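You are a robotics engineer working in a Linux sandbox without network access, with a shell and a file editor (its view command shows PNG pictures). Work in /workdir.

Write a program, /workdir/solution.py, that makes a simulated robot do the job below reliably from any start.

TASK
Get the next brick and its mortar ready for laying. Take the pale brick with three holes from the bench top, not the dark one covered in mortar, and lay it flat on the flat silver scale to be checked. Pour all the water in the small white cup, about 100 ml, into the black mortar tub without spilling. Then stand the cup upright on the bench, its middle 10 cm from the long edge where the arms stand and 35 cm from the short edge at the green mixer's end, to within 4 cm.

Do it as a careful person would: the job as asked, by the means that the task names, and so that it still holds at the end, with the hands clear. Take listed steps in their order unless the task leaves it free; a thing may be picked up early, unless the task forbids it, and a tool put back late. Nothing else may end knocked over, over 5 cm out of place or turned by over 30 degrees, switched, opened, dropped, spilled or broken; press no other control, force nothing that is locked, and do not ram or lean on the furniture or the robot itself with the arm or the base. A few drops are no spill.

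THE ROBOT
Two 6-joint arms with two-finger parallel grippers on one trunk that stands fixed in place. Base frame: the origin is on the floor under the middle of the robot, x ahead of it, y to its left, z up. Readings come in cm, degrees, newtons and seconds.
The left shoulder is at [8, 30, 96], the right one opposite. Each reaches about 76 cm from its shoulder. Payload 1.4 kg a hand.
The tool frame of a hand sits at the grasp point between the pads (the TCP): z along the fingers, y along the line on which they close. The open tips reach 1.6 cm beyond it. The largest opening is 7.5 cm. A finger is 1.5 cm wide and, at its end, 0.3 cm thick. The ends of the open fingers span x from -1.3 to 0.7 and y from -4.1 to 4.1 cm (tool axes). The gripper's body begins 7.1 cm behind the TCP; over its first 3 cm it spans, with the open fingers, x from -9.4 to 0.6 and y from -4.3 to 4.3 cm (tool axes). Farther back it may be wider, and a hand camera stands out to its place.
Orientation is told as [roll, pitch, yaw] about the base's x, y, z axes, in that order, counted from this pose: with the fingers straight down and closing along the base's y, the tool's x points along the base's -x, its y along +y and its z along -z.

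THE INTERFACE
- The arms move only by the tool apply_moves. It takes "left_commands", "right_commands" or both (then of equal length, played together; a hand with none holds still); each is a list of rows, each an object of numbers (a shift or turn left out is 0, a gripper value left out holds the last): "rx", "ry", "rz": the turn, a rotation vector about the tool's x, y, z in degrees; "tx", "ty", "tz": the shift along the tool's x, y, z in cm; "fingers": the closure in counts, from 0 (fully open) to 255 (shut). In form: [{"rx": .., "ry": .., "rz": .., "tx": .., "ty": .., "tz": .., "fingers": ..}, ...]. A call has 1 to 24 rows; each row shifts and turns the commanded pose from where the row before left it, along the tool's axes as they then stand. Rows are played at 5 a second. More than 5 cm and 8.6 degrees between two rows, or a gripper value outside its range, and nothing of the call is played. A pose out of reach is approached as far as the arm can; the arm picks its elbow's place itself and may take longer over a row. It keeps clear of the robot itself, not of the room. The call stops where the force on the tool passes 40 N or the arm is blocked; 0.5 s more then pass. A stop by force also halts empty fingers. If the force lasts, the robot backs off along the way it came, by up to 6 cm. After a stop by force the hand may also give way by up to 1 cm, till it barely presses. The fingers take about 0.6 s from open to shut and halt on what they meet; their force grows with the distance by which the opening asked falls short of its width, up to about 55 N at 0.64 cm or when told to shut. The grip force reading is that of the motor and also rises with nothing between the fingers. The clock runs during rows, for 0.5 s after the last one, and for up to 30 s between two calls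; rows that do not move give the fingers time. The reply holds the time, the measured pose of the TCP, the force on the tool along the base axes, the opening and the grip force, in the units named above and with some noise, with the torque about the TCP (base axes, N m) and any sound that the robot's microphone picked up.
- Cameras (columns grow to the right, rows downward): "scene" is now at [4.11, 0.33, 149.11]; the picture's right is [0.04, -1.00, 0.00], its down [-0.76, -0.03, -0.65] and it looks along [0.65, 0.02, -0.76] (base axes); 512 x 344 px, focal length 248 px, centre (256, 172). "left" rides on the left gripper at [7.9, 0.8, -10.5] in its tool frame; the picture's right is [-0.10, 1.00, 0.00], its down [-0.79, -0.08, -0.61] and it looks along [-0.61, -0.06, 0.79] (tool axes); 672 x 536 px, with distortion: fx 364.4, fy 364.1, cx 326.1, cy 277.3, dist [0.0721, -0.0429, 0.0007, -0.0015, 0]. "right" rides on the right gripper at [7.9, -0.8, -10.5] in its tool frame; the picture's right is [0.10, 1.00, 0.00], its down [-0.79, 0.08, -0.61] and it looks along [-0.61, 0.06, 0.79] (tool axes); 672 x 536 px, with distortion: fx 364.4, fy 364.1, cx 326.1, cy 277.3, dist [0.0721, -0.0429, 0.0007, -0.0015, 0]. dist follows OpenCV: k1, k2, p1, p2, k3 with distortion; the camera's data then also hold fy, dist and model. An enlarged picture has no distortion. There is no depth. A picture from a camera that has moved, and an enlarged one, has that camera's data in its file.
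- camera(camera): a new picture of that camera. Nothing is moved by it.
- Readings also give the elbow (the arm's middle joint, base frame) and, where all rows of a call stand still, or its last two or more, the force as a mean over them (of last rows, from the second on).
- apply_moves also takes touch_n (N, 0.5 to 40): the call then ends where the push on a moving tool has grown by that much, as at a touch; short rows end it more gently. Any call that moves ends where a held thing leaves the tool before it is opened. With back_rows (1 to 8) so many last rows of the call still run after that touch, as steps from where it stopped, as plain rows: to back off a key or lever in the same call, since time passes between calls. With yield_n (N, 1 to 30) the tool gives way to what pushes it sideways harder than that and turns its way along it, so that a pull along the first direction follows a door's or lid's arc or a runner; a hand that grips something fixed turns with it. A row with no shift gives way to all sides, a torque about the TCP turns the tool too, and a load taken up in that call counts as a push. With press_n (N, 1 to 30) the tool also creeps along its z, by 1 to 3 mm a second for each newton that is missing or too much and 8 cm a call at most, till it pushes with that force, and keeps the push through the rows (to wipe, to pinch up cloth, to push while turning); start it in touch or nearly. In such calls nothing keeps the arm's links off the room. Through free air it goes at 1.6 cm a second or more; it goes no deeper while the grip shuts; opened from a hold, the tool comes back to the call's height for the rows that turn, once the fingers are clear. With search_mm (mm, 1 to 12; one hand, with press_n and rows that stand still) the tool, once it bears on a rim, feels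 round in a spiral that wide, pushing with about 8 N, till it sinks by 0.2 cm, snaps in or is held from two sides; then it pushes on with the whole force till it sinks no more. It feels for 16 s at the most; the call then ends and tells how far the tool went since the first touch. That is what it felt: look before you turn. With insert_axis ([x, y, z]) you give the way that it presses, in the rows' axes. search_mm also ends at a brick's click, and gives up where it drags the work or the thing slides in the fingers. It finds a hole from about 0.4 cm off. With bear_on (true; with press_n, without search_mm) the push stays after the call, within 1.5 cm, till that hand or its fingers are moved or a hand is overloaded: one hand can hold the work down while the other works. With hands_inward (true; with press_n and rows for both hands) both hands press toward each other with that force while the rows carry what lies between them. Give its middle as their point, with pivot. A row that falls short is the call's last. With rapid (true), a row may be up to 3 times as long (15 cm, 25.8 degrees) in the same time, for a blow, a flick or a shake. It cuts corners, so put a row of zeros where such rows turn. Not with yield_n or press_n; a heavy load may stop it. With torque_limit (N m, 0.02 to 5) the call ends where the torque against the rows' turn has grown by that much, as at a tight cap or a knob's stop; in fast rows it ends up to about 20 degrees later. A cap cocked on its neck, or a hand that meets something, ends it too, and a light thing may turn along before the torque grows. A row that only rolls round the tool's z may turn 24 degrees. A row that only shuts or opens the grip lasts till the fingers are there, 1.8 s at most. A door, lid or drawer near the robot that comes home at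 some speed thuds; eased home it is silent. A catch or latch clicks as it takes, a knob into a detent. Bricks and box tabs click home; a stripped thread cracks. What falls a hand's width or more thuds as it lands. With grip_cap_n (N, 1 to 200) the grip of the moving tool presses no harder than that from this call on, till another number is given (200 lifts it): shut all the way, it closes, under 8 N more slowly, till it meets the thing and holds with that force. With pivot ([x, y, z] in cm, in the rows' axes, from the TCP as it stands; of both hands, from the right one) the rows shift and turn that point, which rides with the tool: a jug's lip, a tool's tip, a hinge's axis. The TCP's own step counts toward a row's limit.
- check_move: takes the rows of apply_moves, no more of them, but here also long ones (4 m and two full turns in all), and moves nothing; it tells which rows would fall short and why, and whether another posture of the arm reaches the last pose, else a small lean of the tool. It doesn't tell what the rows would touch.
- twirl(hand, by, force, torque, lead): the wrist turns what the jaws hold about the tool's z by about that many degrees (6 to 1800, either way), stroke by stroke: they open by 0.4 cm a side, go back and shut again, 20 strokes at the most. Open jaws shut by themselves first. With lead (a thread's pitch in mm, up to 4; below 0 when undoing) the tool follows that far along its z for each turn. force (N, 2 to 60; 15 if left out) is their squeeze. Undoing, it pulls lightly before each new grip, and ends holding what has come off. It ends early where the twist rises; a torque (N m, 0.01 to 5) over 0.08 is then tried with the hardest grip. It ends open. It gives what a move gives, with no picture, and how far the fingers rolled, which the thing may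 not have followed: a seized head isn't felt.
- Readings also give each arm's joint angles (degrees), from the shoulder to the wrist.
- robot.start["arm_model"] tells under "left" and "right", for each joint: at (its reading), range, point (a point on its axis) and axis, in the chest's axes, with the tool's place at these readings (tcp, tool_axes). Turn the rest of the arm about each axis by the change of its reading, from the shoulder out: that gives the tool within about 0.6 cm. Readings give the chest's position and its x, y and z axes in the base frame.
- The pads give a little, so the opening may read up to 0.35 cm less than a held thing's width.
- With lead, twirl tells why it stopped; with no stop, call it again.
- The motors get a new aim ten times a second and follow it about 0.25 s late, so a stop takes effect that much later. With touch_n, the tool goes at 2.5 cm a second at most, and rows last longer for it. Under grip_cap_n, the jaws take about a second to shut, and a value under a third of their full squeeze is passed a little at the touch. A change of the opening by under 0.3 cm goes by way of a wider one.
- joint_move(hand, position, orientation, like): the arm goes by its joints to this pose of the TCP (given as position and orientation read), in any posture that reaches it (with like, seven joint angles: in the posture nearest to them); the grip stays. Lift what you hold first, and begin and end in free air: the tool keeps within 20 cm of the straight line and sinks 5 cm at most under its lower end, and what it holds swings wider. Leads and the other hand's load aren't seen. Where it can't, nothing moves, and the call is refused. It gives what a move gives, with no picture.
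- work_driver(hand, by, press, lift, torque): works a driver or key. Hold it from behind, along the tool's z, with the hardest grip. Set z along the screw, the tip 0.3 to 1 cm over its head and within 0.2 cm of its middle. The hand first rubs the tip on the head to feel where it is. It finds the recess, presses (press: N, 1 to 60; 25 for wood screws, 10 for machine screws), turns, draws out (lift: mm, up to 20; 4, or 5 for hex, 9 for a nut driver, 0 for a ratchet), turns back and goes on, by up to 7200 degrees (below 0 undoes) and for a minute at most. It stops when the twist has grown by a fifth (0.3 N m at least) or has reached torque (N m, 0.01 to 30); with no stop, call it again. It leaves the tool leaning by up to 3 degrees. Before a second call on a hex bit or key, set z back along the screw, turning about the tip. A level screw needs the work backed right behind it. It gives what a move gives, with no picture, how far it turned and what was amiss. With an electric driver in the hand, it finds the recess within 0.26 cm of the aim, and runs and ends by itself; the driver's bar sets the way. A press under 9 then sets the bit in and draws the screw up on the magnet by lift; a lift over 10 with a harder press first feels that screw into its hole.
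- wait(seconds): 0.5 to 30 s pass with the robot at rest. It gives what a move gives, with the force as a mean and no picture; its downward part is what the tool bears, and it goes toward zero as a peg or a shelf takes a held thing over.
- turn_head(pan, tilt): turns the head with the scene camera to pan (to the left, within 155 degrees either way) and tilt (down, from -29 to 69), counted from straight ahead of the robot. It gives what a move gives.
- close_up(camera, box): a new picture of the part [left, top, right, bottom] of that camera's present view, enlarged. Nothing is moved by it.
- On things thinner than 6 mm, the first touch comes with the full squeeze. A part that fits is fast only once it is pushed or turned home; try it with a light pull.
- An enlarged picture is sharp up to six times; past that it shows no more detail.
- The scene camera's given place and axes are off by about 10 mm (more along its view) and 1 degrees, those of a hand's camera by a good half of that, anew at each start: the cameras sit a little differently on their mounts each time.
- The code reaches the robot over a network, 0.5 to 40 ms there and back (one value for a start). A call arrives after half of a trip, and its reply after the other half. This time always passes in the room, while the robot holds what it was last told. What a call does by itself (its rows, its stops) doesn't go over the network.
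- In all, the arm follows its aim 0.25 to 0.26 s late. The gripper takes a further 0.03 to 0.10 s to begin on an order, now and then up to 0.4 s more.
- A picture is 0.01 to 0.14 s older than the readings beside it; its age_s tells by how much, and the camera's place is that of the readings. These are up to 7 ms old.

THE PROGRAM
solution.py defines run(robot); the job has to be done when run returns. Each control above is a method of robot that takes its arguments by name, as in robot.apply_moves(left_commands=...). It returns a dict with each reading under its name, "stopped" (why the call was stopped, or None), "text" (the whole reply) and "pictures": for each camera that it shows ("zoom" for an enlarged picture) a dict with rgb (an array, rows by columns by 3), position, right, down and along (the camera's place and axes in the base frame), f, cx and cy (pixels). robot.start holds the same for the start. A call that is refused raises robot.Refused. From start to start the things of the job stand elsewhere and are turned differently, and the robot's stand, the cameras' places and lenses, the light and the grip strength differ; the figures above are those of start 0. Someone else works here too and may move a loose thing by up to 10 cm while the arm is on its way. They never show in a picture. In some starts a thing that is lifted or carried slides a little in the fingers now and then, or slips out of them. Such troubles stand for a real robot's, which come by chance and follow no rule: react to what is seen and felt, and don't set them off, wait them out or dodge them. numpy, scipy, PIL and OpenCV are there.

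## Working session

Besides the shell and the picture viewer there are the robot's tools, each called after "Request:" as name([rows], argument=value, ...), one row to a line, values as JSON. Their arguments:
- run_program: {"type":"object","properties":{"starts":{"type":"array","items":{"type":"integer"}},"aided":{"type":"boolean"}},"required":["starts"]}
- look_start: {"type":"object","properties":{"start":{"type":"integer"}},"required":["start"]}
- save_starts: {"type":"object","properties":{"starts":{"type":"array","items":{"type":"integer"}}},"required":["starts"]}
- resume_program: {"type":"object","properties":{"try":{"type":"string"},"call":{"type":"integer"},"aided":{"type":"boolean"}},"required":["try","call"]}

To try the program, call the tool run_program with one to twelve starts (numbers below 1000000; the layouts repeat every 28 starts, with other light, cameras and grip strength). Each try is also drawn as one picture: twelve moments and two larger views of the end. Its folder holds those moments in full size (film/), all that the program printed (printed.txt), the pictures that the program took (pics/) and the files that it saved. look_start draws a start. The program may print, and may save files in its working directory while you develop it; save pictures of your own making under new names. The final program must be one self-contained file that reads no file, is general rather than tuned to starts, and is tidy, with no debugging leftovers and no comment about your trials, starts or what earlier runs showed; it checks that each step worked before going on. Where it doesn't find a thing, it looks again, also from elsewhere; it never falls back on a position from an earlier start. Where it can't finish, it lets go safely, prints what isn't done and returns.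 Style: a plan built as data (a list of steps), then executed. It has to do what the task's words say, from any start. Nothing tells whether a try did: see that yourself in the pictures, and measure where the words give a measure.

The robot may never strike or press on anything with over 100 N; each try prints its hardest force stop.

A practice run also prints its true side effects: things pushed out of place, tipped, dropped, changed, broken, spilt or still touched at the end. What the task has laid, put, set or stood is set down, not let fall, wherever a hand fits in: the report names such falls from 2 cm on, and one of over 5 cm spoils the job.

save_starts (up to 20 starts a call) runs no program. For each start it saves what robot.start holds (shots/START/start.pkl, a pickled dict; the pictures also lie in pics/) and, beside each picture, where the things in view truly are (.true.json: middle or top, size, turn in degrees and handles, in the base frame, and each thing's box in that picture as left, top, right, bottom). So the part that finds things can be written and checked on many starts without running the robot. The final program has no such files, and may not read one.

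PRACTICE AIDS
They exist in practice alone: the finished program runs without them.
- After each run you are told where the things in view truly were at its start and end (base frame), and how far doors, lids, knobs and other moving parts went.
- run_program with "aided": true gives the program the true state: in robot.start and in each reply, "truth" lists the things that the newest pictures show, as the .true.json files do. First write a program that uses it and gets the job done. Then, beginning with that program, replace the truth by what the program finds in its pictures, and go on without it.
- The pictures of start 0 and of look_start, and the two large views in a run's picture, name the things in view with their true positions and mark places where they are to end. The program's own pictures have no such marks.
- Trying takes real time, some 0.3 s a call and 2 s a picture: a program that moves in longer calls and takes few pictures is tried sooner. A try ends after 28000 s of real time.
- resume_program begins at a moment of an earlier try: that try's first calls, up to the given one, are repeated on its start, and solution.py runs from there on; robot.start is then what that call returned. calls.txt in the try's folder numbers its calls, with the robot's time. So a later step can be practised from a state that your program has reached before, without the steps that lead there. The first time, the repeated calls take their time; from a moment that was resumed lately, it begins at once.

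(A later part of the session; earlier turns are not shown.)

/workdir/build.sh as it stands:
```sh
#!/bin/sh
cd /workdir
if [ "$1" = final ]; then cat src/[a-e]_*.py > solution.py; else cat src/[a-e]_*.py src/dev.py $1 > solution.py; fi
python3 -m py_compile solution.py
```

```bash
cd /workdir && cat src/e_job.py | head -420
```

```text
# ------------------------------------------------------------------------ keeping track of things

# yaws: the turns to try; step: of the search; sure: the least agreement that counts as seen
Kind = namedtuple("Kind", "shape yaws step sure")
KINDS = {"tub": Kind(tub_outline, [0], 1.0, 0.62),
         "scale": Kind(scale_outline, range(0, 360, 6), 1.0, 0.62),
         "brick": Kind(brick_outline, range(0, 180, 10), 0.7, 0.66),
         "cup": Kind(cup_outline, [0], 0.6, 0.66),
         "corner": Kind(corner_outline, range(-12, 13, 3), 1.0, 0.76)}


class Eyes:
    """Finds the things with the three cameras; `things` holds their poses as last seen."""

    def __init__(self, robot, arms):
        self.robot, self.head = robot, Head(robot, arms)
        self.things, self.mounts = {}, {}

    def spot(self, view, name, middle, reach):
        """The best match for a thing that stands within reach of a point, with its agreement."""
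        kind = KINDS[name]
        guesses = [level_pose((*middle[:2], BENCH_HEIGHT), yaw) for yaw in kind.yaws]
        slack = (2, 2, 0 if name == "corner" else 1.5, 0, 0, 10 if len(guesses) > 1 else 0)
        return view.find(kind.shape, guesses, (reach, reach, 0), kind.step, slack)

    def sweep(self, names):
        """Search the bench for these things; returns the best view of each."""
        best = {}
        for angles, ys in (((-10, 50), (15, -15, -45)), ((-35, 48), (-30, -60, -85)), ((25, 48), (0, 30, 55))):
            for y in ys:
                unsure = [name for name in names if best.get(name, [0])[0] < KINDS[name].sure + 0.12]
                if not unsure:
                    break
                middle = (52, y, BENCH_HEIGHT + 3)
                view = self.head.look(middle, 22, angles)
                for name in unsure:
                    frame, score = self.spot(view, name, middle, 21)
                    if score > max(KINDS[name].sure, best.get(name, [0])[0]):
                        best[name], self.things[name] = (score, view), frame
            if len(best) == len(names):
                return {name: best[name][1] for name in names}
        raise Setback("cannot see the " + " or the ".join(name for name in names if name not in best))

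    def survey(self):
        """Find all things, and from several views of them how the scene camera sits."""
        views = self.sweep(["tub", "scale", "brick", "cup"])
        sightings = [(view, KINDS[name].shape, self.things[name]) for name, view in views.items()]
        middle = np.mean([place(self.things[name]) for name in views], axis=0) + Z * 3
        for angles in ((-35, 66), (-30, 34), (22, 66), (25, 40)):
            view = self.head.look(middle, 24, angles)
            for name in views:
                kind = KINDS[name]
                frame, score = view.find(kind.shape, [self.things[name]], (5, 5, 0), kind.step,
                                         (2, 2, 1.5, 1, 1, 3))
                if score > kind.sure:
                    sightings.append((view, kind.shape, frame))
        if self.head.calibrate(sightings) > 1:
            raise Setback("the views of the bench do not agree")
        corner = self.find_corner()
        self.locate(*views)
        self.things["corner"] = corner

    def find_corner(self):
        for angles, y in (((25, 40), 55), ((45, 45), 75), ((15, 60), 35)):
            view = self.head.look((46, y, BENCH_HEIGHT), 30, angles)
            frame, score = self.spot(view, "corner", (38, y + 5), 26)
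            if score > KINDS["corner"].sure:
                return frame
        raise Setback("cannot see the bench's corner")

    def glance(self, name):
        """Look for a thing near where it was; if it is seen, note where it is."""
        kind, old = KINDS[name], self.things[name]
        view = self.head.look(place(old) + Z * 3, 20)
        if name == "scale":
            view.hide_body(brick_points(self.things["brick"]))
        if name == "tub":
            view.hide_body(cup_points(self.things["cup"]))
        frame, score = self.spot(view, name, place(old), 13)
        if score > kind.sure:
            self.things[name] = self.settled(view, name, frame)
        return score > kind.sure

    def settled(self, view, name, frame):
        """The pose at the height of what the thing rests on, which one picture tells poorly."""
        kind, height = KINDS[name], BENCH_HEIGHT
        if name == "brick" and self.over_scale_edge(frame):
            return view.fit(kind.shape, frame, (1, 1, 0.5, 8, 8, 3), 0.6)[0]
        if name == "brick" and beside(place(frame), self.things["scale"], SCALE) < 0:
            height += SCALE[2]
        ray = place(frame) - place(view.camera)
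        frame = shifted(frame, ray * (height - frame[2, 3]) / ray[2])
        return view.fit(kind.shape, frame, (1, 1, 0, 0, 0, 3 if len(kind.yaws) > 1 else 0), 0.4)[0]

    def over_scale_edge(self, brick):
        """Whether a brick here would lie askew, partly on the scale and partly on the bench."""
        scale = self.things["scale"]
        return beside(brick_points(brick), scale, SCALE).min() < -0.5 and beside(place(brick), scale, SCALE) > -1.5

    def locate(self, *names):
        for name in names:
            if not self.glance(name):
                self.sweep([name])
                self.glance(name)

    def hand_view(self, arm):
        """A picture from the hand; the first also shows, by the open fingers, how its camera sits."""
        view = View(self.robot.camera(camera=arm.side)["pictures"][arm.side])
        if arm not in self.mounts:
            frame, score = view.find(fingers_outline, [arm.reading], (2, 2, 2), 0.25, [0.6] * 3 + [0.5] * 3)
            if score < 0.55:
                raise Setback(f"the {arm.side} camera does not see its fingers")
            self.mounts[arm] = inverse(frame) @ view.camera
        view.camera = arm.pose @ self.mounts[arm]
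        for side in (-1, 1):
            view.hide_body(place(arm.pose, np.vstack(finger_edges(side, arm.gap))))
        return view

    def sight(self, view, name, guesses, reach, step, skew):
        """A thing as a hand's camera sees it near one of the guesses, or None."""
        spin = name == "brick"
        seen, score = view.find(KINDS[name].shape, guesses, reach, step, (1, 1, 1, skew, skew, skew * spin))
        if score < 0.5:
            return None
        return seen if spin else seen @ level_pose(Z * 0, heading((inverse(seen) @ guesses[0])[:, 1]) - 90)

    def meet(self, arm, name, frame):
        """See from the hand that a thing is still in its place, and by it where the hand truly is."""
        view = self.hand_view(arm)
        skews = sorted(grid(around(8, 4), around(8, 4), around(4 * (name == "brick"), 4)), key=length)
        seen = self.sight(view, name, [frame @ pose(axes=turn(skew)) for skew in skews],
                          (2.5, 2.5, 1.5), 0.5, 4)
        if seen is not None and name == "brick":
            rivals = [view.fit(brick_outline, seen @ pose(X * HOLE_PITCH * holes), [1] * 6, 0.3)
                      for holes in range(-2, 3)]
            seen = max(rivals, key=lambda found: found[1])[0]
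        if seen is None or length(place(seen) - place(frame)) > 3.5:
            raise Setback(f"the {name} is no longer where it was seen")
        if name == "brick" and self.over_scale_edge(frame):
            return seen
        moved = (place(seen) - place(frame)) * (1, 1, 0)
        if length(moved) > 1.5:
            frame = shifted(frame, moved)
        return arm.align(seen, frame, name == "brick") @ seen

    def track(self, arm, name, frame):
        """A picture from the hand that is closing in on a thing, and the thing's pose in it."""
        view = self.hand_view(arm)
        seen = self.sight(view, name, [frame], (0.9, 0.9, 0.9), 0.3, 0.7)
        if seen is None:
            raise Setback(f"the {name} is no longer before the hand")
        correction = arm.align(seen, frame, name == "brick")
        view.camera = correction @ view.camera
        return view, correction @ seen


# ------------------------------------------------------------------ taking and putting things

class Hold:
    """One hand's dealing with one thing, from reaching for it to letting it go."""

    def __init__(self, eyes, arm, grip, origin):
        self.eyes, self.arm, self.grip, self.origin = eyes, arm, grip, origin
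        self.first_view = None

    @property
    def firm(self):
        return abs(self.arm.gap - self.grip.width) < 0.8

    @property
    def frame(self):
        return self.arm.pose @ inverse(self.grip.tool)

    def take(self):
        arm, grip = self.arm, self.grip
        arm.swing(lookout(self.origin, grip), speed=20, gap=OPEN)
        self.origin = self.eyes.meet(arm, grip.name, self.origin)
        for distance in (6.5, 2.8) if grip.name == "cup" else (3.2,):
            self.home_in(distance)
        for distance in (1.4, 0.3, -0.2):
            arm.nudge(backed_off(self.origin, grip, distance))
        self.first_view, self.origin = self.eyes.track(arm, grip.name, self.origin)
        if length(place(inverse(self.origin @ grip.tool) @ arm.pose)) > 0.9:
            raise Setback(f"the fingers did not get to their place on the {grip.name}")
        arm.fingers(0, 7, grip_cap_n=grip.force)
        self.lift()
        if self.grip.tool[2, 3] - grip.tool[2, 3] > grip.slack:
            raise Setback(f"the {grip.name} has slid too far in the fingers")

    def lift(self):
        self.regard()
        spot = aloft(self.frame, self.grip)
        self.arm.load = load_of(self.grip)
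        self.arm.slide(spot @ self.grip.tool, speed=6)
        self.regard()
        self.steady(spot)

    def home_in(self, distance):
        """Bring the hand, by what its camera sees, to that distance before its grip."""
        arm, grip = self.arm, self.grip
        arm.slide(backed_off(self.origin, grip, distance), speed=8, gap=grip.entry)
        for _ in range(4):
            _, self.origin = self.eyes.track(arm, grip.name, self.origin)
            miss = place(inverse(backed_off(self.origin, grip, distance)) @ arm.pose)
            if abs(miss[1]) < 0.2 and length(np.cross(miss, grip.way_out)) < 0.35:
                break
            arm.nudge(backed_off(self.origin, grip, distance))

    def regard(self):
        """See that the thing is in the hand, and how it sits there now."""
        arm, grip = self.arm, self.grip
        if not self.firm:
            raise Setback(f"the {grip.name} is not in the hand")
        view = self.eyes.hand_view(arm)
        seen = self.find_cup(view) if grip.name == "cup" else self.find_brick(view)
        if seen is not None:
            self.grip = grip._replace(tool=inverse(seen) @ arm.pose)
        self.eyes.things[grip.name] = self.frame

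    def pivoted(self, reach, step):
        """The thing's poses had it turned between the fingers, the smallest turns first."""
        return [self.arm.pose @ pose(axes=turn(Y * angle)) @ inverse(self.grip.tool)
                for angle in sorted(around(reach, step), key=abs)]

    def find_cup(self, view):
        return self.eyes.sight(view, "cup", self.pivoted(33, 3), (1.5, 0.25, 2.5), 0.25, 3)

    def find_brick(self, view):
        best, most = None, 11
        for sunk, guess in product((0, 1), self.pivoted(21, 7)):
            seen, count = view.follow_brick(shifted(guess, Z * -sunk), self.first_view, self.origin)
            if count > most:
                best, most = seen, count
            if most >= 30:
                break
        return best

    def steady(self, frame):
        """Make up for sag and for sliding in the fingers until the thing has this pose."""
        for tolerance in (1, 1, 1.5, 2):
            miss = inverse(frame) @ self.frame
            if max(abs(miss[2, 3]) / 0.7, length(miss[:2, 3]) / 1.0, tilt_of(miss) / 3) < tolerance:
                return
            self.arm.nudge(frame @ self.grip.tool, spin=20)
            self.regard()
        raise Setback(f"the {self.grip.name} does not follow the arm")

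    def carry(self, frame, stretch=7.0):
        """Bring the thing to a pose, and look at it after each stretch of the way."""
        start = aloft(self.frame, self.grip)
        way = inverse(start) @ frame
        count = int(max(length(place(way)) / stretch, length(turn_vector(way)) / 40)) + 1
        for share in np.linspace(0, 1, count + 1)[1:]:
            self.arm.nudge(between(start, frame, share) @ self.grip.tool, speed=8, spin=20)
            self.regard()
            self.steady(between(start, frame, share))

    def put(self, spot):
        self.carry(aloft(spot, self.grip))
        self.carry(shifted(spot, Z * 1.7), stretch=15)
        self.lower(spot[2, 3])
        self.release()

    def lower(self, height):
        """Sink until the thing rests on something, which is expected at this height."""
        stalls = 0
        for _ in range(40):
            before = self.arm.pose
            self.arm.nudge(shifted(before, Z * -0.5))
            stalls = stalls + 1 if before[2, 3] - self.arm.pose[2, 3] < 0.25 else 0
            if stalls >= (1 if self.frame[2, 3] < height + 1 else 6):
                return

    def release(self):
        """Let the arm go slack, so that nothing springs, then open and draw the hand away."""
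        arm, grip = self.arm, self.grip
        arm.load = NO_LOAD
        if self.firm:
            for _ in range(2):
                arm.slide(arm.pose, speed=6)
            self.eyes.things[grip.name] = self.frame
        if arm.gap < grip.entry - 0.5:
            arm.fingers(grip.entry)
        if arm.pose[2, 3] < BENCH_HEIGHT + 11:
            arm.nudge(arm.pose @ pose(grip.way_out * 6), speed=6)
        rest(arm)


def rest(arm):
    """Draw the hand up and in, then swing it out to the side."""
    tool = arm.pose
    if length(place(tool) - place(arm.rest_pose())) > 4:
        out = (place(tool) - arm.root) * (1, 1, 0)
        point = arm.root + out * min(1, 42 / length(out))
        point[2] = max(tool[2, 3], BENCH_HEIGHT + 14)
        lean = np.clip(180 - tilt_of(tool), 8 + 1.2 * (length(out[:2]) - 24), 42)
        arm.slide(hand_pose(point, heading(out), lean), speed=18)
        arm.swing(arm.rest_pose(), speed=22, spin=40, gap=OPEN)
        arm.jump(arm.rest_pose())


# ----------------------------------------------------------------------------------- the job

class Job:
    """The steps of the work, and the checks that tell whether each is done."""

    def __init__(self, robot):
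        self.arms = [Arm(robot, "left"), Arm(robot, "right")]
        self.eyes = Eyes(robot, self.arms)
        self.things = self.eyes.things
        self.troubles = (Setback, robot.Refused)
        self.hold, self.poured = None, False

    def take(self, arm, grip, frame):
        self.hold = Hold(self.eyes, arm, grip, frame)
        self.hold.take()

    def put(self, spot):
        self.hold.put(spot)
        self.hold = None

    def let_go(self):
        """Set down what is held, where it came from unless it can lie here, and take the hands away."""
        hold, self.hold = self.hold, None
        if hold and hold.firm and (hold.grip.name == "cup" or self.eyes.over_scale_edge(hold.frame)):
            with suppress(*self.troubles):
                hold.lift()
                hold.put(level_pose(place(hold.origin), heading(hold.origin[:, 0])))
        if hold and hold.firm:
            with suppress(*self.troubles):
                hold.lower(BENCH_HEIGHT)
        if hold:
            with suppress(*self.troubles):
                hold.release()
        for arm in self.arms:
            with suppress(*self.troubles):
                rest(arm)

    def survey(self):
        for arm in self.arms:
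            rest(arm)
        self.eyes.survey()

    def bench_is_known(self):
        return "corner" in self.things

    def lay_brick(self):
        plan = plan_brick(self.things, self.arms, brick_places(self.things))
        if plan is None:
            return self.drag_brick()
        arm, grip, _ = plan
        self.take(arm, grip, self.things["brick"])
        self.eyes.glance("tub")
        self.eyes.glance("scale")
        for _ in range(3):
            scale = self.things["scale"]
            _, spot = best_brick_place(self.things, arm, self.hold.grip, brick_places(self.things))
            if spot is None:
                break
            self.hold.carry(aloft(spot, grip))
            self.eyes.glance("scale")
            if length(place(self.things["scale"]) - place(scale)) < 1.5:
                return self.put(spot)
        raise Setback("the brick cannot be brought over the scale as it is held")

    def drag_brick(self):
        plan = plan_drag(self.things, self.arms)
        if plan is None:
            raise Setback("no arm can get the brick from where it lies")
        arm, grip, spot = plan
        self.take(arm, grip, self.things["brick"])
        arm.nudge(spot @ self.hold.grip.tool, speed=5)
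        self.hold.release()
        self.hold = None

    def brick_is_laid(self):
        self.eyes.locate("brick", "scale")
        brick, scale = self.things["brick"], self.things["scale"]
        return (beside(place(brick), scale, SCALE) < -5.5
                and beside(place(scale, BUTTON), brick, BRICK) > BUTTON_RADIUS)

    def fetch_cup(self, planner):
        """Get the cup into a hand for which the planner finds a way; returns that way."""
        for _ in range(4):
            hold = self.hold
            way = planner(self.things, hold.arm, hold.grip) if hold else None
            if way is not None:
                return way
            able = [arm for arm in self.arms if planner(self.things, arm, CUP_GRIP) is not None]
            if not able:
                break
            if hold:
                spot = plan_handover(self.things, hold.arm, hold.grip, able[0])
                if spot is None:
                    break
                self.put(spot)
            self.take_cup(able + self.arms)
        raise Setback("no arm can bring the cup there")

    def take_cup(self, arms):
        self.eyes.locate("cup", "tub")
        for arm in arms:
            frame = cup_side(self.things, arm, CUP_GRIP, place(self.things["cup"]))
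            if frame is not None:
                self.take(arm, CUP_GRIP, frame)
                self.eyes.glance("tub")
                return
        raise Setback("no hand can get at the cup")

    def pour(self):
        way = self.fetch_cup(plan_pour)
        hold, tub = self.hold, self.things["tub"]

        def tip(start, end, spin):
            hold.arm.trace(lambda share: pouring_pose(tub, way, start + share * (end - start)) @ hold.grip.tool,
                           speed=8, spin=spin)

        hold.carry(pouring_pose(tub, way, 0), stretch=10)
        tip(0, 28, 18)
        hold.regard()
```

```bash
cd /workdir && sed -n '420,500p' src/e_job.py; cat src/d_plan.py; cat src/dev.py
```

```text
        hold.regard()
        seen = self.tub_under_cup()
        if seen is None or length(place(seen)[:2] - place(tub)[:2]) > 1.5:
            tip(28, 0, 18)
            return
        hold.steady(pouring_pose(tub, way, 28))
        for start, end in ((28, 46), (46, 66), (66, 86), (86, 112)):
            tip(start, end, 8)
            hold.regard()
        hold.arm.fingers(0, 8)
        self.poured = tilt_of(hold.frame) > 98
        tip(112, 0, 30)
        hold.regard()

    def tub_under_cup(self):
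        """The tub as the head sees it, or else as the hand with the cup does; or None."""
        if self.eyes.glance("tub"):
            return self.things["tub"]
        view = self.eyes.hand_view(self.hold.arm)
        view.hide_body(cup_points(self.hold.frame))
        return self.eyes.sight(view, "tub", [self.things["tub"]], (1.2, 1.2, 1.2), 0.3, 1.5)

    def cup_is_empty(self):
        return self.poured

    def stand_cup(self):
        self.put(self.fetch_cup(plan_stand))

    def cup_is_placed(self):
        if self.hold:
            return False
        self.eyes.locate("cup")
        return length(place(self.things["cup"]) - place(self.things["corner"], CUP_PLACE)) < 3


Step = namedtuple("Step", "title act done")
PLAN = [
    Step("find the things on the bench", Job.survey, Job.bench_is_known),
    Step("lay the pale brick flat on the scale", Job.lay_brick, Job.brick_is_laid),
    Step("pour the cup's water into the mortar tub", Job.pour, Job.cup_is_empty),
    Step("stand the cup upright at its place", Job.stand_cup, Job.cup_is_placed),
    Step("see that the brick still lies on the scale", Job.lay_brick, Job.brick_is_laid),
]
ATTEMPTS = 6


def perform(job, step):
    """Work at a step until its check holds; tells whether it does."""
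    for attempts_left in range(ATTEMPTS, -1, -1):
        try:
            if step.done(job):
                return True
            if attempts_left:
                step.act(job)
        except job.troubles as trouble:
            print(f"{step.title}: {trouble}")
            job.let_go()
    return False


def run(robot):
    job = Job(robot)
    for number, step in enumerate(PLAN):
        if not perform(job, step):
            job.let_go()
            print("Not done: " + "; ".join(left.title for left in PLAN[number:]))
            return
    print("All done.")
# ------------------------------------------------------------------- choosing grips and ways
# `things` maps "brick", "scale", "cup", "tub" and "corner" to their poses.

CUP_PLACE = np.array([10.0, -35.0, 0.0])    # from the bench's corner
# The cup's tilt, and its lip's distance before the point aimed at and height over the tub's rim.
POUR = np.array([(0, 4.5, 12.6), (35, 3.0, 10.6), (52, 2.5, 8.4), (90, 1.5, 5.3), (112, 1.0, 5.7)])

# tool: its pose on the thing; way_out: in the tool frame; entry, width, force: of the jaws;
# weight: that the arm bears; lift: how high over the bench the thing is carried;
# slack: how far it may sink in the fingers before it is better gripped anew
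Grip = namedtuple("Grip", "name tool way_out entry width force weight lift slack")
# From the side and above, across the cup's upper half.
CUP_GRIP = Grip("cup", hand_pose(Z * 5.7, 0, 60), -Z, OPEN, 6.1, 20, 0.0, 13.3, 2.0)
# yaw: of the hand on the upright cup; toward: the heading to tip it to; aside: of the tub's middle
Pour = namedtuple("Pour", "yaw toward aside")


def brick_grip(quarter, side, lean):
    """One finger in the middle hole, the other in the next hole or on the long face."""
    on_web = quarter % 2 == 1
    width = HOLE_PITCH - 2 * HOLE_RADIUS if on_web else BRICK[1] / 2 - HOLE_RADIUS
    spot = ((lean - 41) / 65, side * (HOLE_RADIUS + width / 2), BRICK[2] - 0.5)
    tool = level_pose(Z * 0, 90 * quarter) @ hand_pose(spot, 0, lean)
    return Grip("brick", tool, turn(Y * min(lean, 20)) @ -Z, width + 2.2, width, 200, 16.2, 4.7, 1.0)


def load_of(grip):
    return Load(grip.weight, place(inverse(grip.tool), Z * 2.8))


def backed_off(frame, grip, distance):
    """The tool's pose that far before its grip on a thing."""
    return frame @ grip.tool @ pose(grip.way_out * distance)


def lookout(frame, grip):
    """From here the hand sees the thing, while all of it is higher than what is on the bench."""
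    return frame @ hand_pose((-7.5, 0, 14), 0, 42) if grip.name == "cup" else backed_off(frame, grip, 7.5)


def aloft(frame, grip):
    """A thing over this place, level and at the height at which it is carried."""
    return level_pose((*place(frame)[:2], BENCH_HEIGHT + grip.lift), heading(frame[:, 0]))


def distance_to(points, frame, size, radius=0.0):
    """Signed distance to an upright block with rounded sides that reaches down without end."""
    local = place(inverse(frame), points)
    beyond = abs(local[..., :2]) - np.array(size[:2]) / 2
    aside = length(np.maximum(beyond, 0)) + np.minimum(beyond.max(-1), 0) - radius
    both = np.stack([aside, local[..., 2] - size[2]], -1)
    return length(np.maximum(both, 0)) + np.minimum(both.max(-1), 0)


def beside(points, frame, size):
    """Signed distance to a block as seen from above."""
    return distance_to(points, frame, (*size[:2], 100))


def clearance(things, centres, radii, ignore=()):
    """The least gap between these spheres and what is on the bench.

    The back of the bench, with the jug, and the mixer's corner count as taken.
    """
    corner = things["corner"]
    blocks = {"brick": (things["brick"], BRICK), "scale": (things["scale"], SCALE),
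              "cup": (things["cup"], (0, 0, CUP.height), CUP.rim),
              "tub": (things["tub"], (0, 0, TUB.height), TUB.rim),
              "bench": (corner @ pose((50, -100, 0)), (100, 200, 0)),
              "back": (corner @ pose((80.5, -100, 0)), (100, 200, 9)),
              "jug": (corner @ pose((79.5, -40, 0)), (100, 80, 14.5)),
              "mixer": (corner @ pose((77, -13, 0)), (100, 26, 60))}
    return min((distance_to(centres, *block) - radii).min()
               for name, block in blocks.items() if name not in ignore)


def brick_points(frame):
    """Points round the brick's lower and upper edge."""
    rim = np.vstack([corners(BRICK), *(side[:, 0] for side in rectangle(Z * 0, BRICK, 2.5))])
    return place(frame, np.vstack([rim, rim + Z * BRICK[2]]))


def cup_points(frame):
    return place(frame, np.vstack([ring(radius, around(180, 30)) + Z * height for radius, height in
                                   np.linspace((CUP.foot, 0), (CUP.rim, CUP.height), 5)]))


def lack(have, want):
    return max(0.0, want - have)


def cheapest(options):
    """The second part of the (cost, choice) that costs least, or None."""
    return min(options, key=lambda option: option[0], default=(None, None))[1]


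def brick_places(things):
    """Level places on the scale, clear of its button, with their costs, the best first."""
    scale, places = things["scale"], []
    for x, y, yaw in grid(around(2, 1), around(2, 1), np.arange(0, 180, 10)):
        spot = level_pose((x, y, SCALE[2]), yaw)
        to_button = beside(BUTTON, spot, BRICK) - BUTTON_RADIUS
        room = clearance(things, brick_points(scale @ spot), 0, ("brick", "scale", "bench", "back", "jug"))
        if to_button > 1.5 and room > -1:
            overhang = beside(brick_points(spot), pose(), SCALE).max()
            cost = (0.4 * (x * x + y * y) + lack(to_button, 2.5) + 2 * lack(room, 2.5) ** 2
                    + lack(-overhang, 0) + 0.5 * lack(beside(DISPLAY, spot, BRICK), 2))
            places.append((cost, scale @ spot))
    return sorted(places, key=lambda option: option[0])


def brick_way_cost(things, arm, grip, end):
    """What speaks against carrying the brick there; infinite where the arm cannot do it."""
    start, end = aloft(things["brick"], grip), aloft(end, grip)
    path = [between(end, start, share) for share in np.linspace(0, 1, 7)]
    droop = max(arm.droop(frame @ grip.tool, load_of(grip)) for frame in path)
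    if droop > MOST_DROOP:
        return np.inf
    rooms = [clearance(things, brick_points(frame), 0, ("brick", "scale", "bench")) for frame in path]
    return (3 * lack(min(rooms), min(2, rooms[0], rooms[-1])) ** 2 + 3 * lack(MOST_DROOP - droop, 1.6) ** 2
            + length(turn_vector(inverse(start) @ end)) / 60)


def best_brick_place(things, arm, grip, places, bound=np.inf):
    """The cheapest of the places that this grip can bring the brick to, as (cost, pose)."""
    best = (bound, None)
    for cost, spot in places:
        if cost >= best[0]:
            break
        spot = min((spot, spot @ level_pose(Z * 0, 180)),
                   key=lambda frame: abs(arm.posture(frame @ grip.tool)[5]))
        if min(arm.leeway(shifted(spot, Z * 2) @ grip.tool), arm.leeway(backed_off(spot, grip, 6))) > 4:
            cost += brick_way_cost(things, arm, grip, spot)
            if cost < best[0]:
                best = (cost, spot)
    return best


def brick_grips(things, arms, **changes):
    """The grips within reach as (cost, arm, grip), the best first."""
    brick, options = things["brick"], []
    for arm, quarter, side, lean in product(arms, range(4), (1, -1), range(10, 55, 2)):
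        grip = brick_grip(quarter, side, lean)._replace(**changes)
        if min(arm.leeway(brick @ grip.tool), arm.leeway(lookout(brick, grip))) < 7:
            continue
        raised = aloft(brick, grip) @ grip.tool
        room = clearance(things, *arm.spheres(brick @ grip.tool, grip.entry), ("brick",))
        if room > 0.5 and arm.droop(raised, load_of(grip)) < MOST_DROOP:
            cost = ((lean - 20) / 8) ** 2 + lack(arm.leeway(raised, load_of(grip)), 20) / 4
            options.append((cost + lack(room, 2) + (quarter % 2 == 0), arm, grip))
    return sorted(options, key=lambda option: option[0])


def plan_brick(things, arms, places):
    """The best (arm, grip, place) to bring the brick to one of these places in one go, or None."""
    bound, best = np.inf, None
    for cost, arm, grip in brick_grips(things, arms):
        more, spot = best_brick_place(things, arm, grip, places, bound - cost)
        if spot is not None:
            bound, best = cost + more, (arm, grip, spot)
    return best


def plan_drag(things, arms):
    """The best (arm, grip, place) to draw a brick nearer that lies too far out to be lifted, or None."""
    brick, options = things["brick"], []

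    def room(frame):
        points = brick_points(frame)
        return min(clearance(things, points, 0, ("brick", "bench")),
                   place(inverse(things["corner"]), points)[:, 0].min())

    for cost, arm, grip in brick_grips(things, arms, weight=10.0, lift=0.0)[:8]:
        for distance, swerve in product(range(4, 15, 2), around(60, 15)):
            spot = shifted(brick, ring(distance, heading(arm.root - place(brick)) + swerve))
            least = min(room(between(brick, spot, share)) for share in (0.25, 0.5, 0.75, 1))
            if least > min(2, room(brick) - 0.2) and arm.leeway(backed_off(spot, grip, 6)) > 8:
                options.append((cost + abs(length((place(spot) - arm.root)[:2]) - 42), (arm, grip, spot)))
    return cheapest(options)


def cup_side(things, arm, grip, point):
    """The cup's pose at a point, turned to the side from which this hand best holds it, or None."""
    options = []
    for swerve in around(60, 10):
        frame = level_pose(point, heading(point - arm.root) + swerve)
        tools = [frame @ grip.tool, backed_off(frame, grip, 6.5), lookout(frame, grip),
                 aloft(frame, grip) @ grip.tool]
        leeway = min(map(arm.leeway, tools))
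        if leeway > 8:
            room = min(clearance(things, *arm.spheres(tool), ("cup",)) for tool in tools)
            if room > 0.3:
                options.append((lack(leeway, 25) / 8 + lack(room, 2.5) ** 2 + abs(swerve) / 60, frame))
    return cheapest(options)


def cup_room(things, point):
    return clearance(things, cup_points(pose(point)), 0, ("cup", "bench"))


def plan_stand(things, arm, grip):
    """The cup's pose at its place, or just beside it where the hand has no room; or None."""
    points = place(things["corner"], CUP_PLACE + np.vstack([Z * 0, ring(1.8, np.arange(0, 360, 45))]))
    for point in sorted(points, key=lambda point: lack(cup_room(things, point), 2)):
        frame = cup_side(things, arm, grip, point)
        if frame is not None and cup_room(things, point) > 0.5:
            return frame
    return None


def plan_handover(things, arm, grip, taker):
    """Where this hand can stand the cup for the taker to get a new grip on it, or None."""
    points = place(things["corner"], grid((7, 10, 13), np.arange(-90, -10, 4), [0]))
    middle = (arm.root + taker.root) / 2
    for point in sorted(points, key=lambda point: 5 * lack(cup_room(things, point), 5) + abs(point - middle)[1]):
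        if cup_room(things, point) > 1.5 and cup_side(things, taker, CUP_GRIP, point) is not None:
            frame = cup_side(things, arm, grip, point)
            if frame is not None:
                return frame
    return None


def pouring_pose(tub, pour, tilt):
    """The cup at this tilt, with its lip over the tub."""
    distance, height = (np.interp(tilt, POUR[:, 0], column) for column in POUR[:, 1:].T)
    lip = level_pose(place(tub) + pour.aside, pour.toward) @ pose((-distance, 0, TUB.height + height))
    return lip @ pose(axes=turn(Y * tilt)) @ level_pose((-CUP.rim, 0, -CUP.height), pour.yaw - pour.toward)


def plan_pour(things, arm, grip):
    """The best way to pour with this hand, or None. The water leaves ahead of the fingers."""
    tub, options = things["tub"], []
    ahead = heading(place(tub) - arm.root)
    for swerve, across, short in product(around(50, 10), (-75, -65, -55, -45, 45, 55, 65, 75), (0, 1, 2)):
        pour = Pour(ahead + swerve, ahead + swerve + across, ring(-short, ahead))
        cups = [pouring_pose(tub, pour, tilt) for tilt in POUR[:, 0]]
        leeway = min(arm.leeway(cup @ grip.tool) for cup in cups)
        if leeway < 5:
            continue
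        room = min(min(clearance(things, *arm.spheres(cup @ grip.tool, grip.width), ("cup",)),
                       clearance(things, cup_points(cup), 0, ("cup", "tub"))) for cup in cups)
        if room > 1:
            options.append((lack(leeway, 15) / 5 + lack(room, 3) ** 2 + 0.3 * short**2
                            + abs(swerve) / 100 + abs(abs(across) - 55) / 40, pour))
    return cheapest(options)




# ---- development helpers
import pickle, json, time
np.set_printoptions(precision=2,suppress=True,linewidth=220)
_LOG=open('log.txt','w')
def log(*a): print(*a,file=_LOG,flush=True)
_print=print
def print(*a,**k):
    _print(*a,**k)
    if 'file' not in k: log('##',*a)
def truth(r,name):
    for t in r.get('truth',[]):
        if t['name']==name: return t
def report(s,tag=''):
    P=s.reading;r=s.reply;q=s.posture(P);T,J,D=s.chain(q)
    log(tag,s.side[0],r['t'],'p',place(s.pose),'dq',(q-s.posture(s.aim)).round(1),'F',r[s.side+'_wrist_force'],'gap',s.gap,'lee %.0f'%s.leeway(s.aim),r['stopped'] or '',[ (k,v) for k,v in r.items() if not k.startswith(('left_','right_','chest','head','left joints','right joints')) and k not in('stopped','text','t','truth','pictures')] or '')
_N=dict(brick='chipped brick',scale='kitchen scale',cup='dosing cup',tub='mortar tub')
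def _tr(r,name):
    t=truth(r,_N[name]) if name in _N else None
    return '' if t is None else f"TRUE {name} {t['centre']} yaw {t['yaw']} tilt {t['tilt']} z {t['foot_top_z']}"
def _ps(T): return f"{place(T)} yaw {heading(T[:,0]):.1f} up {np.degrees(T[:2,2]).round(1)}"
def _wrap(cls,name,after,before=None):
    old=getattr(cls,name)
    def new(self,*a,**k):
        if before: before(self,*a,**k)
        try: r=old(self,*a,**k)
        except Setback as e:
            after(self,e,*a,**k);raise
        after(self,r,*a,**k);return r
    setattr(cls,name,new)
_J={}
_wrap(Job,'__init__',lambda s,r,*a:_J.update(job=s))
def _fol(s,r,*a,**k):
    report(s,'   mv');h=_J['job'].hold if 'job' in _J else None
    if isinstance(r,Exception): log('!!',r)
    if h and h.arm is s and h.firm and 'truth' in s.reply: log('        ',_tr(s.reply,h.grip.name),'est',_ps(h.frame))
_wrap(Arm,'follow',_fol)
_wrap(View,'find',lambda s,r,shape,*a,**k:log('  find','H' if s.size[0]<600 else 'h',shape.__name__[:-8],'%.2f'%r[1],_ps(r[0])) if r[1]>.45 or len(_J['job'].things)>4 else None)
_wrap(Head,'calibrate',lambda s,r,x:log('calib',len(x),r,place(s.mount),turn_vector(s.mount)))
def _it(T): return f"{place(T)} lean {180-tilt_of(T):.1f} roll {np.degrees(T[2,1]):.1f}"
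_wrap(View,'follow_brick',lambda s,r,*a:_J.setdefault('n',[]).append(int(r[1])))
_wrap(Arm,'jump',lambda s,r,*a:report(s,'   jump'))
_wrap(Eyes,'track',lambda s,r,*a:log('  track',_it(inverse(r)@_J['job'].hold.arm.pose)) if not isinstance(r,Exception) else None)
_wrap(Eyes,'meet',lambda s,r,arm,*a:log('  zero',arm.zero,place(arm.pose)-place(arm.reading)))
def _reg(s,r):
    d=inverse(_J['g'])@s.grip.tool
    log('  SLID' if length(place(d))>.3 or length(turn_vector(d))>3 else '  held',s.grip.name,_it(s.grip.tool),'t',s.arm.reply['t'],'at',place(s.frame),_J.pop('n',''))
_wrap(Hold,'regard',_reg,lambda s:_J.update(g=s.grip.tool))
_wrap(Hold,'take',lambda s,r:None,lambda s:log('== take',s.grip.name,s.arm.side,'w%.1f'%s.grip.width,_it(s.grip.tool),_ps(s.origin)))
_wrap(Hold,'put',lambda *a:None,lambda s,spot:log('== put',_ps(spot)))
_wrap(Hold,'release',lambda *a:None,lambda s:log('== release',s.firm,_ps(s.frame)))
_wrap(Job,'fetch_cup',lambda s,r,p:log('== way',p.__name__,r if not isinstance(r,np.ndarray) else _ps(r)))
```

```bash
cd /workdir && cat src/c_view.py; cat lg.sh; cat cmp.py; cat ed.py
```

```text
# ------------------------------------------------------------------------- shapes of the things
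# An outline is an array of short strokes, each a pair of points in the thing's own frame. It
# holds the edges that can be seen from `eye`, a point in that frame.

BENCH_HEIGHT, BENCH_THICKNESS = 88.0, 3.45
BRICK = np.array([19.2, 9.0, 5.6])
HOLE_RADIUS, HOLE_PITCH = 1.62, 5.3
SCALE = np.array([23.05, 19.8, 1.7])
BUTTON, BUTTON_RADIUS = np.array([-8.75, -6.4, 2.0]), 0.9
DISPLAY, DISPLAY_SIZE = np.array([-8.7, 0.0, 1.8]), (2.35, 6.0)
Cone = namedtuple("Cone", "foot rim height")
CUP, TUB = Cone(2.58, 3.23, 8.6), Cone(6.75, 8.1, 9.5)


def strokes(points):
    """A stroke in the middle of each leg of a line through these points."""
    points = np.asarray(points, float)
    middles, legs = (points[1:] + points[:-1]) / 2, np.diff(points, axis=0)
    return np.stack([middles, middles + 0.05 * legs / length(legs)[:, None]], 1)


def line(a, b, count):
    return strokes(np.linspace(a, b, count + 1))


def ring(radius, angles):
    angles = np.radians(angles)
    return radius * np.stack([np.cos(angles), np.sin(angles), 0 * angles], -1)


def arc(centre, radius, count, start=0.0, sweep=360.0):
    angles = start + sweep * (np.arange(count) + 0.5) / count
    points = ring(radius, angles) + centre
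    return np.stack([points, points + ring(0.05, angles + 90)], 1)


def corners(size, centre=(0, 0, 0)):
    return np.array([(1, 1, 0), (-1, 1, 0), (-1, -1, 0), (1, -1, 0)]) * (size[0] / 2, size[1] / 2, 0) + centre


def rectangle(centre, size, spacing, inset=0.0):
    """The four sides, each short of the corners by `inset`."""
    ends, sides = corners(size, centre), []
    for a, b in zip(ends, np.roll(ends, -1, 0)):
        cut = (b - a) * inset / length(b - a)
        sides.append(line(a + cut, b - cut, max(2, round(length(b - a - 2 * cut) / spacing))))
    return sides


def brick_outline(eye):
    top = Z * BRICK[2]
    parts = [arc(top + X * HOLE_PITCH * hole, HOLE_RADIUS, 24) for hole in (-1, 0, 1)]
    parts += rectangle(top, BRICK, 1.2, 0.4)
    for side, outward in zip(rectangle(Z * 0, BRICK, 1.5, 0.4), (Y, -X, -Y, X)):
        if (eye - side[0, 0]) @ outward > 0.15 * length(eye):
            parts.append(side)
    return np.vstack(parts)


def scale_outline(eye):
    return np.vstack([*rectangle(Z * SCALE[2], SCALE, 1.2, 2.5), arc(BUTTON, BUTTON_RADIUS, 14),
                      *rectangle(DISPLAY, DISPLAY_SIZE, 1.0, 0.2)])


def cone_outline(cone, eye):
    radius_at_eye = cone.foot + (cone.rim - cone.foot) * eye[2] / cone.height
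    half = np.degrees(np.arccos(min(radius_at_eye / length(eye[:2]), 0.95)))
    first = heading(eye) - half
    flanks = [line(ring(cone.foot, angle), ring(cone.rim, angle) + Z * cone.height, 14)
              for angle in (first, first + 2 * half)]
    rim = arc(Z * cone.height, cone.rim, 40, first, 360 if eye[2] > cone.height else 2 * half)
    return np.vstack([rim, arc(Z * 0, cone.foot, 14, first, 2 * half), *flanks])


def cup_outline(eye):
    return cone_outline(CUP, eye)


def tub_outline(eye):
    return cone_outline(TUB, eye)


def corner_outline(eye):
    """The bench's front corner at the mixer's end; the top lies toward +x and -y."""
    top, below = X * 0.4, X * 0.4 - Z * BENCH_THICKNESS
    return np.vstack([line(top, X * 26, 40), line(top, top - Y * 42, 30),
                      line(below, below - Y * 42, 30), line(top, below, 6)])


def finger_edges(side, gap):
    """The two edges of a finger that the hand's own camera sees, in the tool frame."""
    inner = [(0.47, 0, 1.61), (-0.1, 0, 1.62), (-1.02, 0, 0.87), (-2.0, 0, -0.45),
             (-2.98, 0, -2.02), (-3.82, 0, -3.29)]
    outer = [(0.68, 0.32, 1.4), (0.68, 0.5, 0.38), (0.68, 0.86, -1.25), (0.68, 1.53, -2.83),
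             (0.68, 2.07, -4.1), (0.68, 2.42, -5.11)]
    return (np.array([inner, outer]) + Y * gap / 2) * (1, side, 1)


def fingers_outline(eye):
    edges = [*finger_edges(1, OPEN), *finger_edges(-1, OPEN)]
    return np.vstack([line(a, b, 4) for edge in edges for a, b in zip(edge, edge[1:])])


# ---------------------------------------------------------------------------------- pictures

class View:
    """A picture, freed of distortion, with the pose of its camera."""

    def __init__(self, picture):
        self.focal = np.array([picture["f"], picture.get("fy", picture["f"])])
        self.centre = np.array([picture["cx"], picture["cy"]]) - 0.5
        axes = np.column_stack([picture[name] for name in ("right", "down", "along")])
        self.camera = pose(picture["position"], Rotation.from_matrix(axes).as_matrix())
        rgb = np.ascontiguousarray(picture["rgb"], np.float32)
        if picture.get("dist") is not None:
            matrix = np.vstack([np.column_stack([np.diag(self.focal), self.centre]), Z])
            rgb = cv2.undistort(rgb, matrix, np.asarray(picture["dist"], float))
        self.rgb = cv2.GaussianBlur(rgb, (0, 0), 0.9)
        self.size = np.array(rgb.shape[1::-1])
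        self.clear = np.pad(np.ones(self.size[::-1] - 6, np.uint8), 3)
        # Slopes of log brightness and of two colour ratios do not depend on light or colour cast.
        red, green, blue = np.moveaxis(np.log(self.rgb + 25), -1, 0)
        tones = np.dstack([(red + green + blue) / 3, 1.5 * (red - blue), 1.5 * (red - green)])
        self.speckle = cv2.GaussianBlur(tones[..., 0], (0, 0), 1.2) - cv2.GaussianBlur(tones[..., 0], (0, 0), 6)
        self.slopes = [cv2.Sobel(tones, cv2.CV_32F, *order, scale=1 / 8) for order in ((1, 0), (0, 1))]

    def project(self, points):
        seen = place(inverse(self.camera), points)
        return seen[..., :2] / np.maximum(seen[..., 2:], 0.1) * self.focal + self.centre

    def magnification(self, points):
        """Pixels per cm at these points."""
        return self.focal[0] / np.maximum(place(inverse(self.camera), points)[..., 2], 1)

    def hide(self, centres, radii):
        """Leave out of all matching what these spheres cover."""
        for pixel, radius in zip(self.project(centres), radii * self.magnification(centres)):
            cv2.circle(self.clear, tuple(map(int, pixel)), int(radius), 0, -1)

    def hide_body(self, points):
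        """Leave out of all matching what the hull of these points covers."""
        hull = cv2.convexHull(self.project(points).astype(np.int32))
        cv2.fillConvexPoly(self.clear, hull, 0)
        cv2.polylines(self.clear, [hull], True, 0, 7)

    def pick(self, image, pixels):
        column, row = np.moveaxis(np.clip(np.rint(pixels).astype(int), 0, self.size - 1), -1, 0)
        return image[row, column]

    def drawn(self, outline):
        """Pixels and normals of an outline that is given in the base frame."""
        pixels = self.project(outline)
        along = pixels[..., 1, :] - pixels[..., 0, :]
        along /= length(along)[..., None] + 1e-9
        return pixels[..., 0, :], along[..., ::-1] * (1, -1)

    def grain(self, blur):
        """The direction of the edges around each pixel, as a vector of the doubled angle."""
        sx, sy = self.slopes
        tensor = np.dstack([(sx * sx - sy * sy).sum(2), (2 * sx * sy).sum(2), (sx * sx + sy * sy).sum(2)])
        tensor = cv2.GaussianBlur(tensor, (0, 0), blur)
        return tensor[..., :2] / (tensor[..., 2:] + 0.02**2)

    def agreement(self, grain, outline):
        """How well the picture's edges run along the outline (or each of many), up to 1."""
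        pixels, normals = self.drawn(outline)
        nx, ny = np.moveaxis(normals, -1, 0)
        found, clear = self.pick(grain, pixels), self.pick(self.clear, pixels)
        votes = (found[..., 0] * (nx * nx - ny * ny) + found[..., 1] * 2 * nx * ny) * clear
        return votes.sum(-1) / np.maximum(clear.sum(-1), 0.6 * clear.shape[-1])

    def outline(self, shape, frame):
        return shape(place(inverse(frame) @ self.camera))

    def search(self, shape, guesses, shifts, step, keep=4):
        """The best distinct poses among all the guesses with all the shifts, a grid of this step."""
        grain = self.grain(max(1.0, 0.4 * step * self.magnification(place(guesses[0]))))
        scores = np.full((len(guesses), len(shifts)), -1.0)
        for row, guess in zip(scores, guesses):
            outline = place(guess, self.outline(shape, guess))
            rough = self.agreement(grain, outline[::4] + shifts[:, None, None])
            likely = np.argsort(-rough)[:60]
            row[likely] = self.agreement(grain, outline + shifts[likely, None, None])
        best = []
        for _ in range(keep):
            guess, shift = np.unravel_index(scores.argmax(), scores.shape)
            best.append(shifted(guesses[guess], shifts[shift]))
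            alike = [length(turn_vector(inverse(guesses[guess]) @ other)) < 40 for other in guesses]
            scores[np.ix_(alike, length(shifts - shifts[shift]) < 2.5 * step)] = -1
        return best

    def edges(self, pixels, normals, reach):
        """The clearest edge within `reach` pixels along each normal, and a weight for it."""
        offsets = around(reach, reach / 16)
        spots = (pixels[:, None] + offsets[:, None] * normals[:, None]).astype(np.float32)
        sx, sy = (cv2.remap(slope, spots, None, cv2.INTER_CUBIC) for slope in self.slopes)
        nx, ny = normals.T[:, :, None, None]
        strength = np.maximum(length(sx * nx + sy * ny) - length(sy * nx - sx * ny), 0)
        strength *= np.exp(-0.5 * (offsets / reach) ** 2)
        peak, top = strength.argmax(1), strength.max(1)
        weights = top / (top + 0.02) * self.pick(self.clear, pixels) * (abs(offsets[peak]) < 0.99 * reach)
        return pixels + offsets[peak, None] * normals, weights

    def fit(self, shape, frame, slack, step):
        """Draw a pose onto the picture's edges; returns it with its agreement.

        `slack` tells how freely it may shift along and turn about its own three axes.
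        """
        def moved(values):
            change = values * slack
            return frame @ pose(change[:3], turn(change[3:]))

        values, slack = np.zeros(6), np.array(slack, float)
        for reach in np.geomspace(max(4.0, step * self.magnification(place(frame))), 2.5, 5):
            outline = self.outline(shape, moved(values))
            pixels, normals = self.drawn(place(moved(values), outline))
            targets, weights = self.edges(pixels, normals, reach)

            def misfit(trial):
                gaps = self.project(place(moved(trial), outline[:, 0])) - targets
                gaps = (gaps * normals).sum(1)
                return np.append(weights * gaps / np.sqrt(1 + (2 * gaps / reach) ** 2), 2 * trial)

            values = least_squares(misfit, values, method="lm", max_nfev=60).x
        result = moved(values)
        return result, self.agreement(self.grain(1.0), place(result, self.outline(shape, result)))

    def find(self, shape, guesses, reach, step, slack):
        """The best pose near one of the guesses, with its agreement.

        The first guess is the likeliest; `reach` counts along its axes.
        """
        shifts = grid(*(around(extent, step) for extent in reach)) @ guesses[0][:3, :3].T
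        frames = [guesses[0], *self.search(shape, guesses, shifts, step)]
        return max((self.fit(shape, frame, slack, step) for frame in frames), key=lambda found: found[1])

    def on_brick(self, pixels, brick):
        """The points of the brick, in its frame, that these pixels show; NaN beside it."""
        camera = inverse(brick) @ self.camera
        rays = np.insert((pixels - self.centre) / self.focal, 2, 1, axis=-1) @ camera[:3, :3].T
        low, high = ((BRICK * side - place(camera)) / rays for side in ((-0.5, -0.5, 0), (0.5, 0.5, 1)))
        enter, leave = np.minimum(low, high).max(-1), np.maximum(low, high).min(-1)
        seen = (0 < enter) & (enter < leave) & (self.pick(self.clear, pixels) > 0)
        return place(camera) + rays * np.where(seen, enter, np.nan)[..., None]

    def matches(self, guess, before, then, half=20, reach=60):
        """Points of the brick and their pixels, by its speckle as the view `before` showed it."""
        square = np.dstack(np.meshgrid(*[around(half, 1)] * 2))
        for centre in grid(*(np.arange(1.5 * half, extent - half, 2 * half) for extent in self.size)):
            points = self.on_brick(centre + square, guess)
            if not np.isfinite(points).all():
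                continue
            source = before.project(place(then, points)).astype(np.float32)
            if before.pick(before.clear, source).all():
                patch = cv2.remap(before.speckle, source, None, cv2.INTER_LINEAR)
                window = cv2.getRectSubPix(self.speckle, [2 * (half + reach) + 1] * 2, centre)
                _, score, _, corner = cv2.minMaxLoc(cv2.matchTemplate(window, patch, cv2.TM_CCOEFF_NORMED))
                if score > 0.6:
                    yield [*points[half, half], *(centre + corner - reach)]

    def follow_brick(self, guess, before, then):
        """The brick's pose, from its pose `then` in the view `before`, and how many patches agree."""
        found = np.array(list(self.matches(guess, before, then)))
        if len(found) < 6:
            return guess, 0

        def moved(values):
            return guess @ pose(values[:3], turn(5 * values[3:]))

        def gaps(values):
            return self.project(place(moved(values), found[:, :3])) - found[:, 3:]

        # Start from the patches that have shifted alike, then take in all that agree with the fit.
        values = np.zeros(6)
        alike = length(gaps(values)[:, None] - gaps(values)) < 15
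        agreed = alike[alike.sum(1).argmax()]
        for limit in (12, 7, 4):
            values = least_squares(lambda trial: np.append(gaps(trial)[agreed], trial), values, loss="soft_l1").x
            agreed = length(gaps(values)) < limit
        return moved(values), agreed.sum()


class Head:
    """The scene camera, with the error of its mount once that is measured."""

    def __init__(self, robot, arms):
        self.robot, self.arms, self.mount = robot, arms, pose()
        self.wide = View(robot.start["pictures"]["scene"])
        self.angles = None

    def look(self, point, radius, angles=(-10, 50)):
        """An enlarged view of what lies within `radius` of a point, with the head at these angles."""
        if angles != self.angles:
            self.angles = pan, tilt = angles
            self.robot.turn_head(pan=pan, tilt=tilt)
            self.wide.camera[:3, :3] = turn(Z * pan) @ turn(Y * tilt) @ np.column_stack([-Y, -Z, X])
        size = self.wide.size
        half = np.minimum(radius * self.wide.magnification(point) * size / size[1], size / 2)
        middle = np.clip(self.wide.project(point), half, size - half)
        box = [int(edge) for edge in (*(middle - half), *(middle + half))]
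        view = View(self.robot.close_up(camera="scene", box=box)["pictures"]["zoom"])
        view.camera = view.camera @ self.mount
        for arm in self.arms:
            view.hide(*arm.spheres(arm.pose, arm.gap))
        return view

    def calibrate(self, sightings):
        """Find the mount with which all views agree on where the things stand on the bench.

        `sightings` lists (view, shape, pose). Returns the error that is left, in pixels.
        """
        frames = {shape: level_pose((*place(frame)[:2], BENCH_HEIGHT), heading(frame[:, 0]))
                  for _, shape, frame in sightings}
        marks = []
        for view, shape, frame in sightings:
            outline = view.outline(shape, frame)
            pixels, normals = view.drawn(place(frame, outline))
            marks.append((view, shape, outline[:, 0], normals, *view.edges(pixels, normals, 3)))

        def misfit(values):
            mount, gaps = pose(values[:3], turn(values[3:6])), [0.7 * values[:6]]
            moves = dict(zip(frames, values[6:].reshape(-1, 3)))
            for view, shape, points, normals, targets, weights in marks:
                frame = frames[shape] @ level_pose((*moves[shape][:2], 0), moves[shape][2])
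                points = place(view.camera @ inverse(view.camera @ mount) @ frame, points)
                gaps.append(weights * ((view.project(points) - targets) * normals).sum(1))
            return np.concatenate(gaps + [0.2 * values[8::3]])

        best = least_squares(misfit, np.zeros(6 + 3 * len(frames)), loss="soft_l1")
        error = np.sqrt(np.mean(best.fun**2))
        if error < 1:
            self.mount = self.mount @ pose(best.x[:3], turn(best.x[3:6]))
        return error


#!/bin/sh
# lg.sh folder from-pattern count
sed -n "/${2:-== take}/,\$p" /workdir/runs/$1/log.txt | sed 's/  */ /g; s/\[ /[/g; s/ \]/]/g' | cut -c1-${W:-210} | head -${3:-60}
import re,sys,numpy as np
np.set_printoptions(precision=1,suppress=True)
for d in sys.argv[1:]:
  E={}
  for l in open(d+'/log.txt'):
    m=re.search(r'TRUE (\w+) \[(.*?)\] yaw (\S+) tilt (\S+) z .*est \[(.*?)\] yaw (\S+) up \[(.*?)\]',l)
    if m:
        c=np.array(eval(m[2]));e=np.array(m[5].split(),float);u=np.radians(np.array(m[7].split(),float));t=float(m[4])
        if 70<t<110: continue
        z=np.append(u,np.sqrt(max(0,1-u@u))*(1 if t<90 else -1));err=e+z*(2.83 if m[1]=='brick' else 4.27)-c
        E.setdefault((m[1],t>20),[]).append([*err,np.degrees(np.arccos(z[2]))-t])
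  print(d,' | '.join(f"{k[0]}{'*' if k[1] else ''} {np.median(v,0)} max {np.abs(v).max(0)}" for k,v in E.items()))
def sub(p,a,b,n=1):
    p='/workdir/src/'+p;s=open(p).read();assert s.count(a)>=1,('missing',a[:60]);assert n!=1 or s.count(a)==1,('many',a[:60]);open(p,'w').write(s.replace(a,b))
def cut(p,a,b,new):
    p='/workdir/src/'+p;s=open(p).read();i=s.index(a);j=s.index(b,i) if b else len(s);open(p,'w').write(s[:i]+new+s[j:])
```

```bash
cd /workdir && ./build.sh && ls runs | tail -5
```

```text
022_start63
023_start63
024_start63
025_start63
026_start63
```

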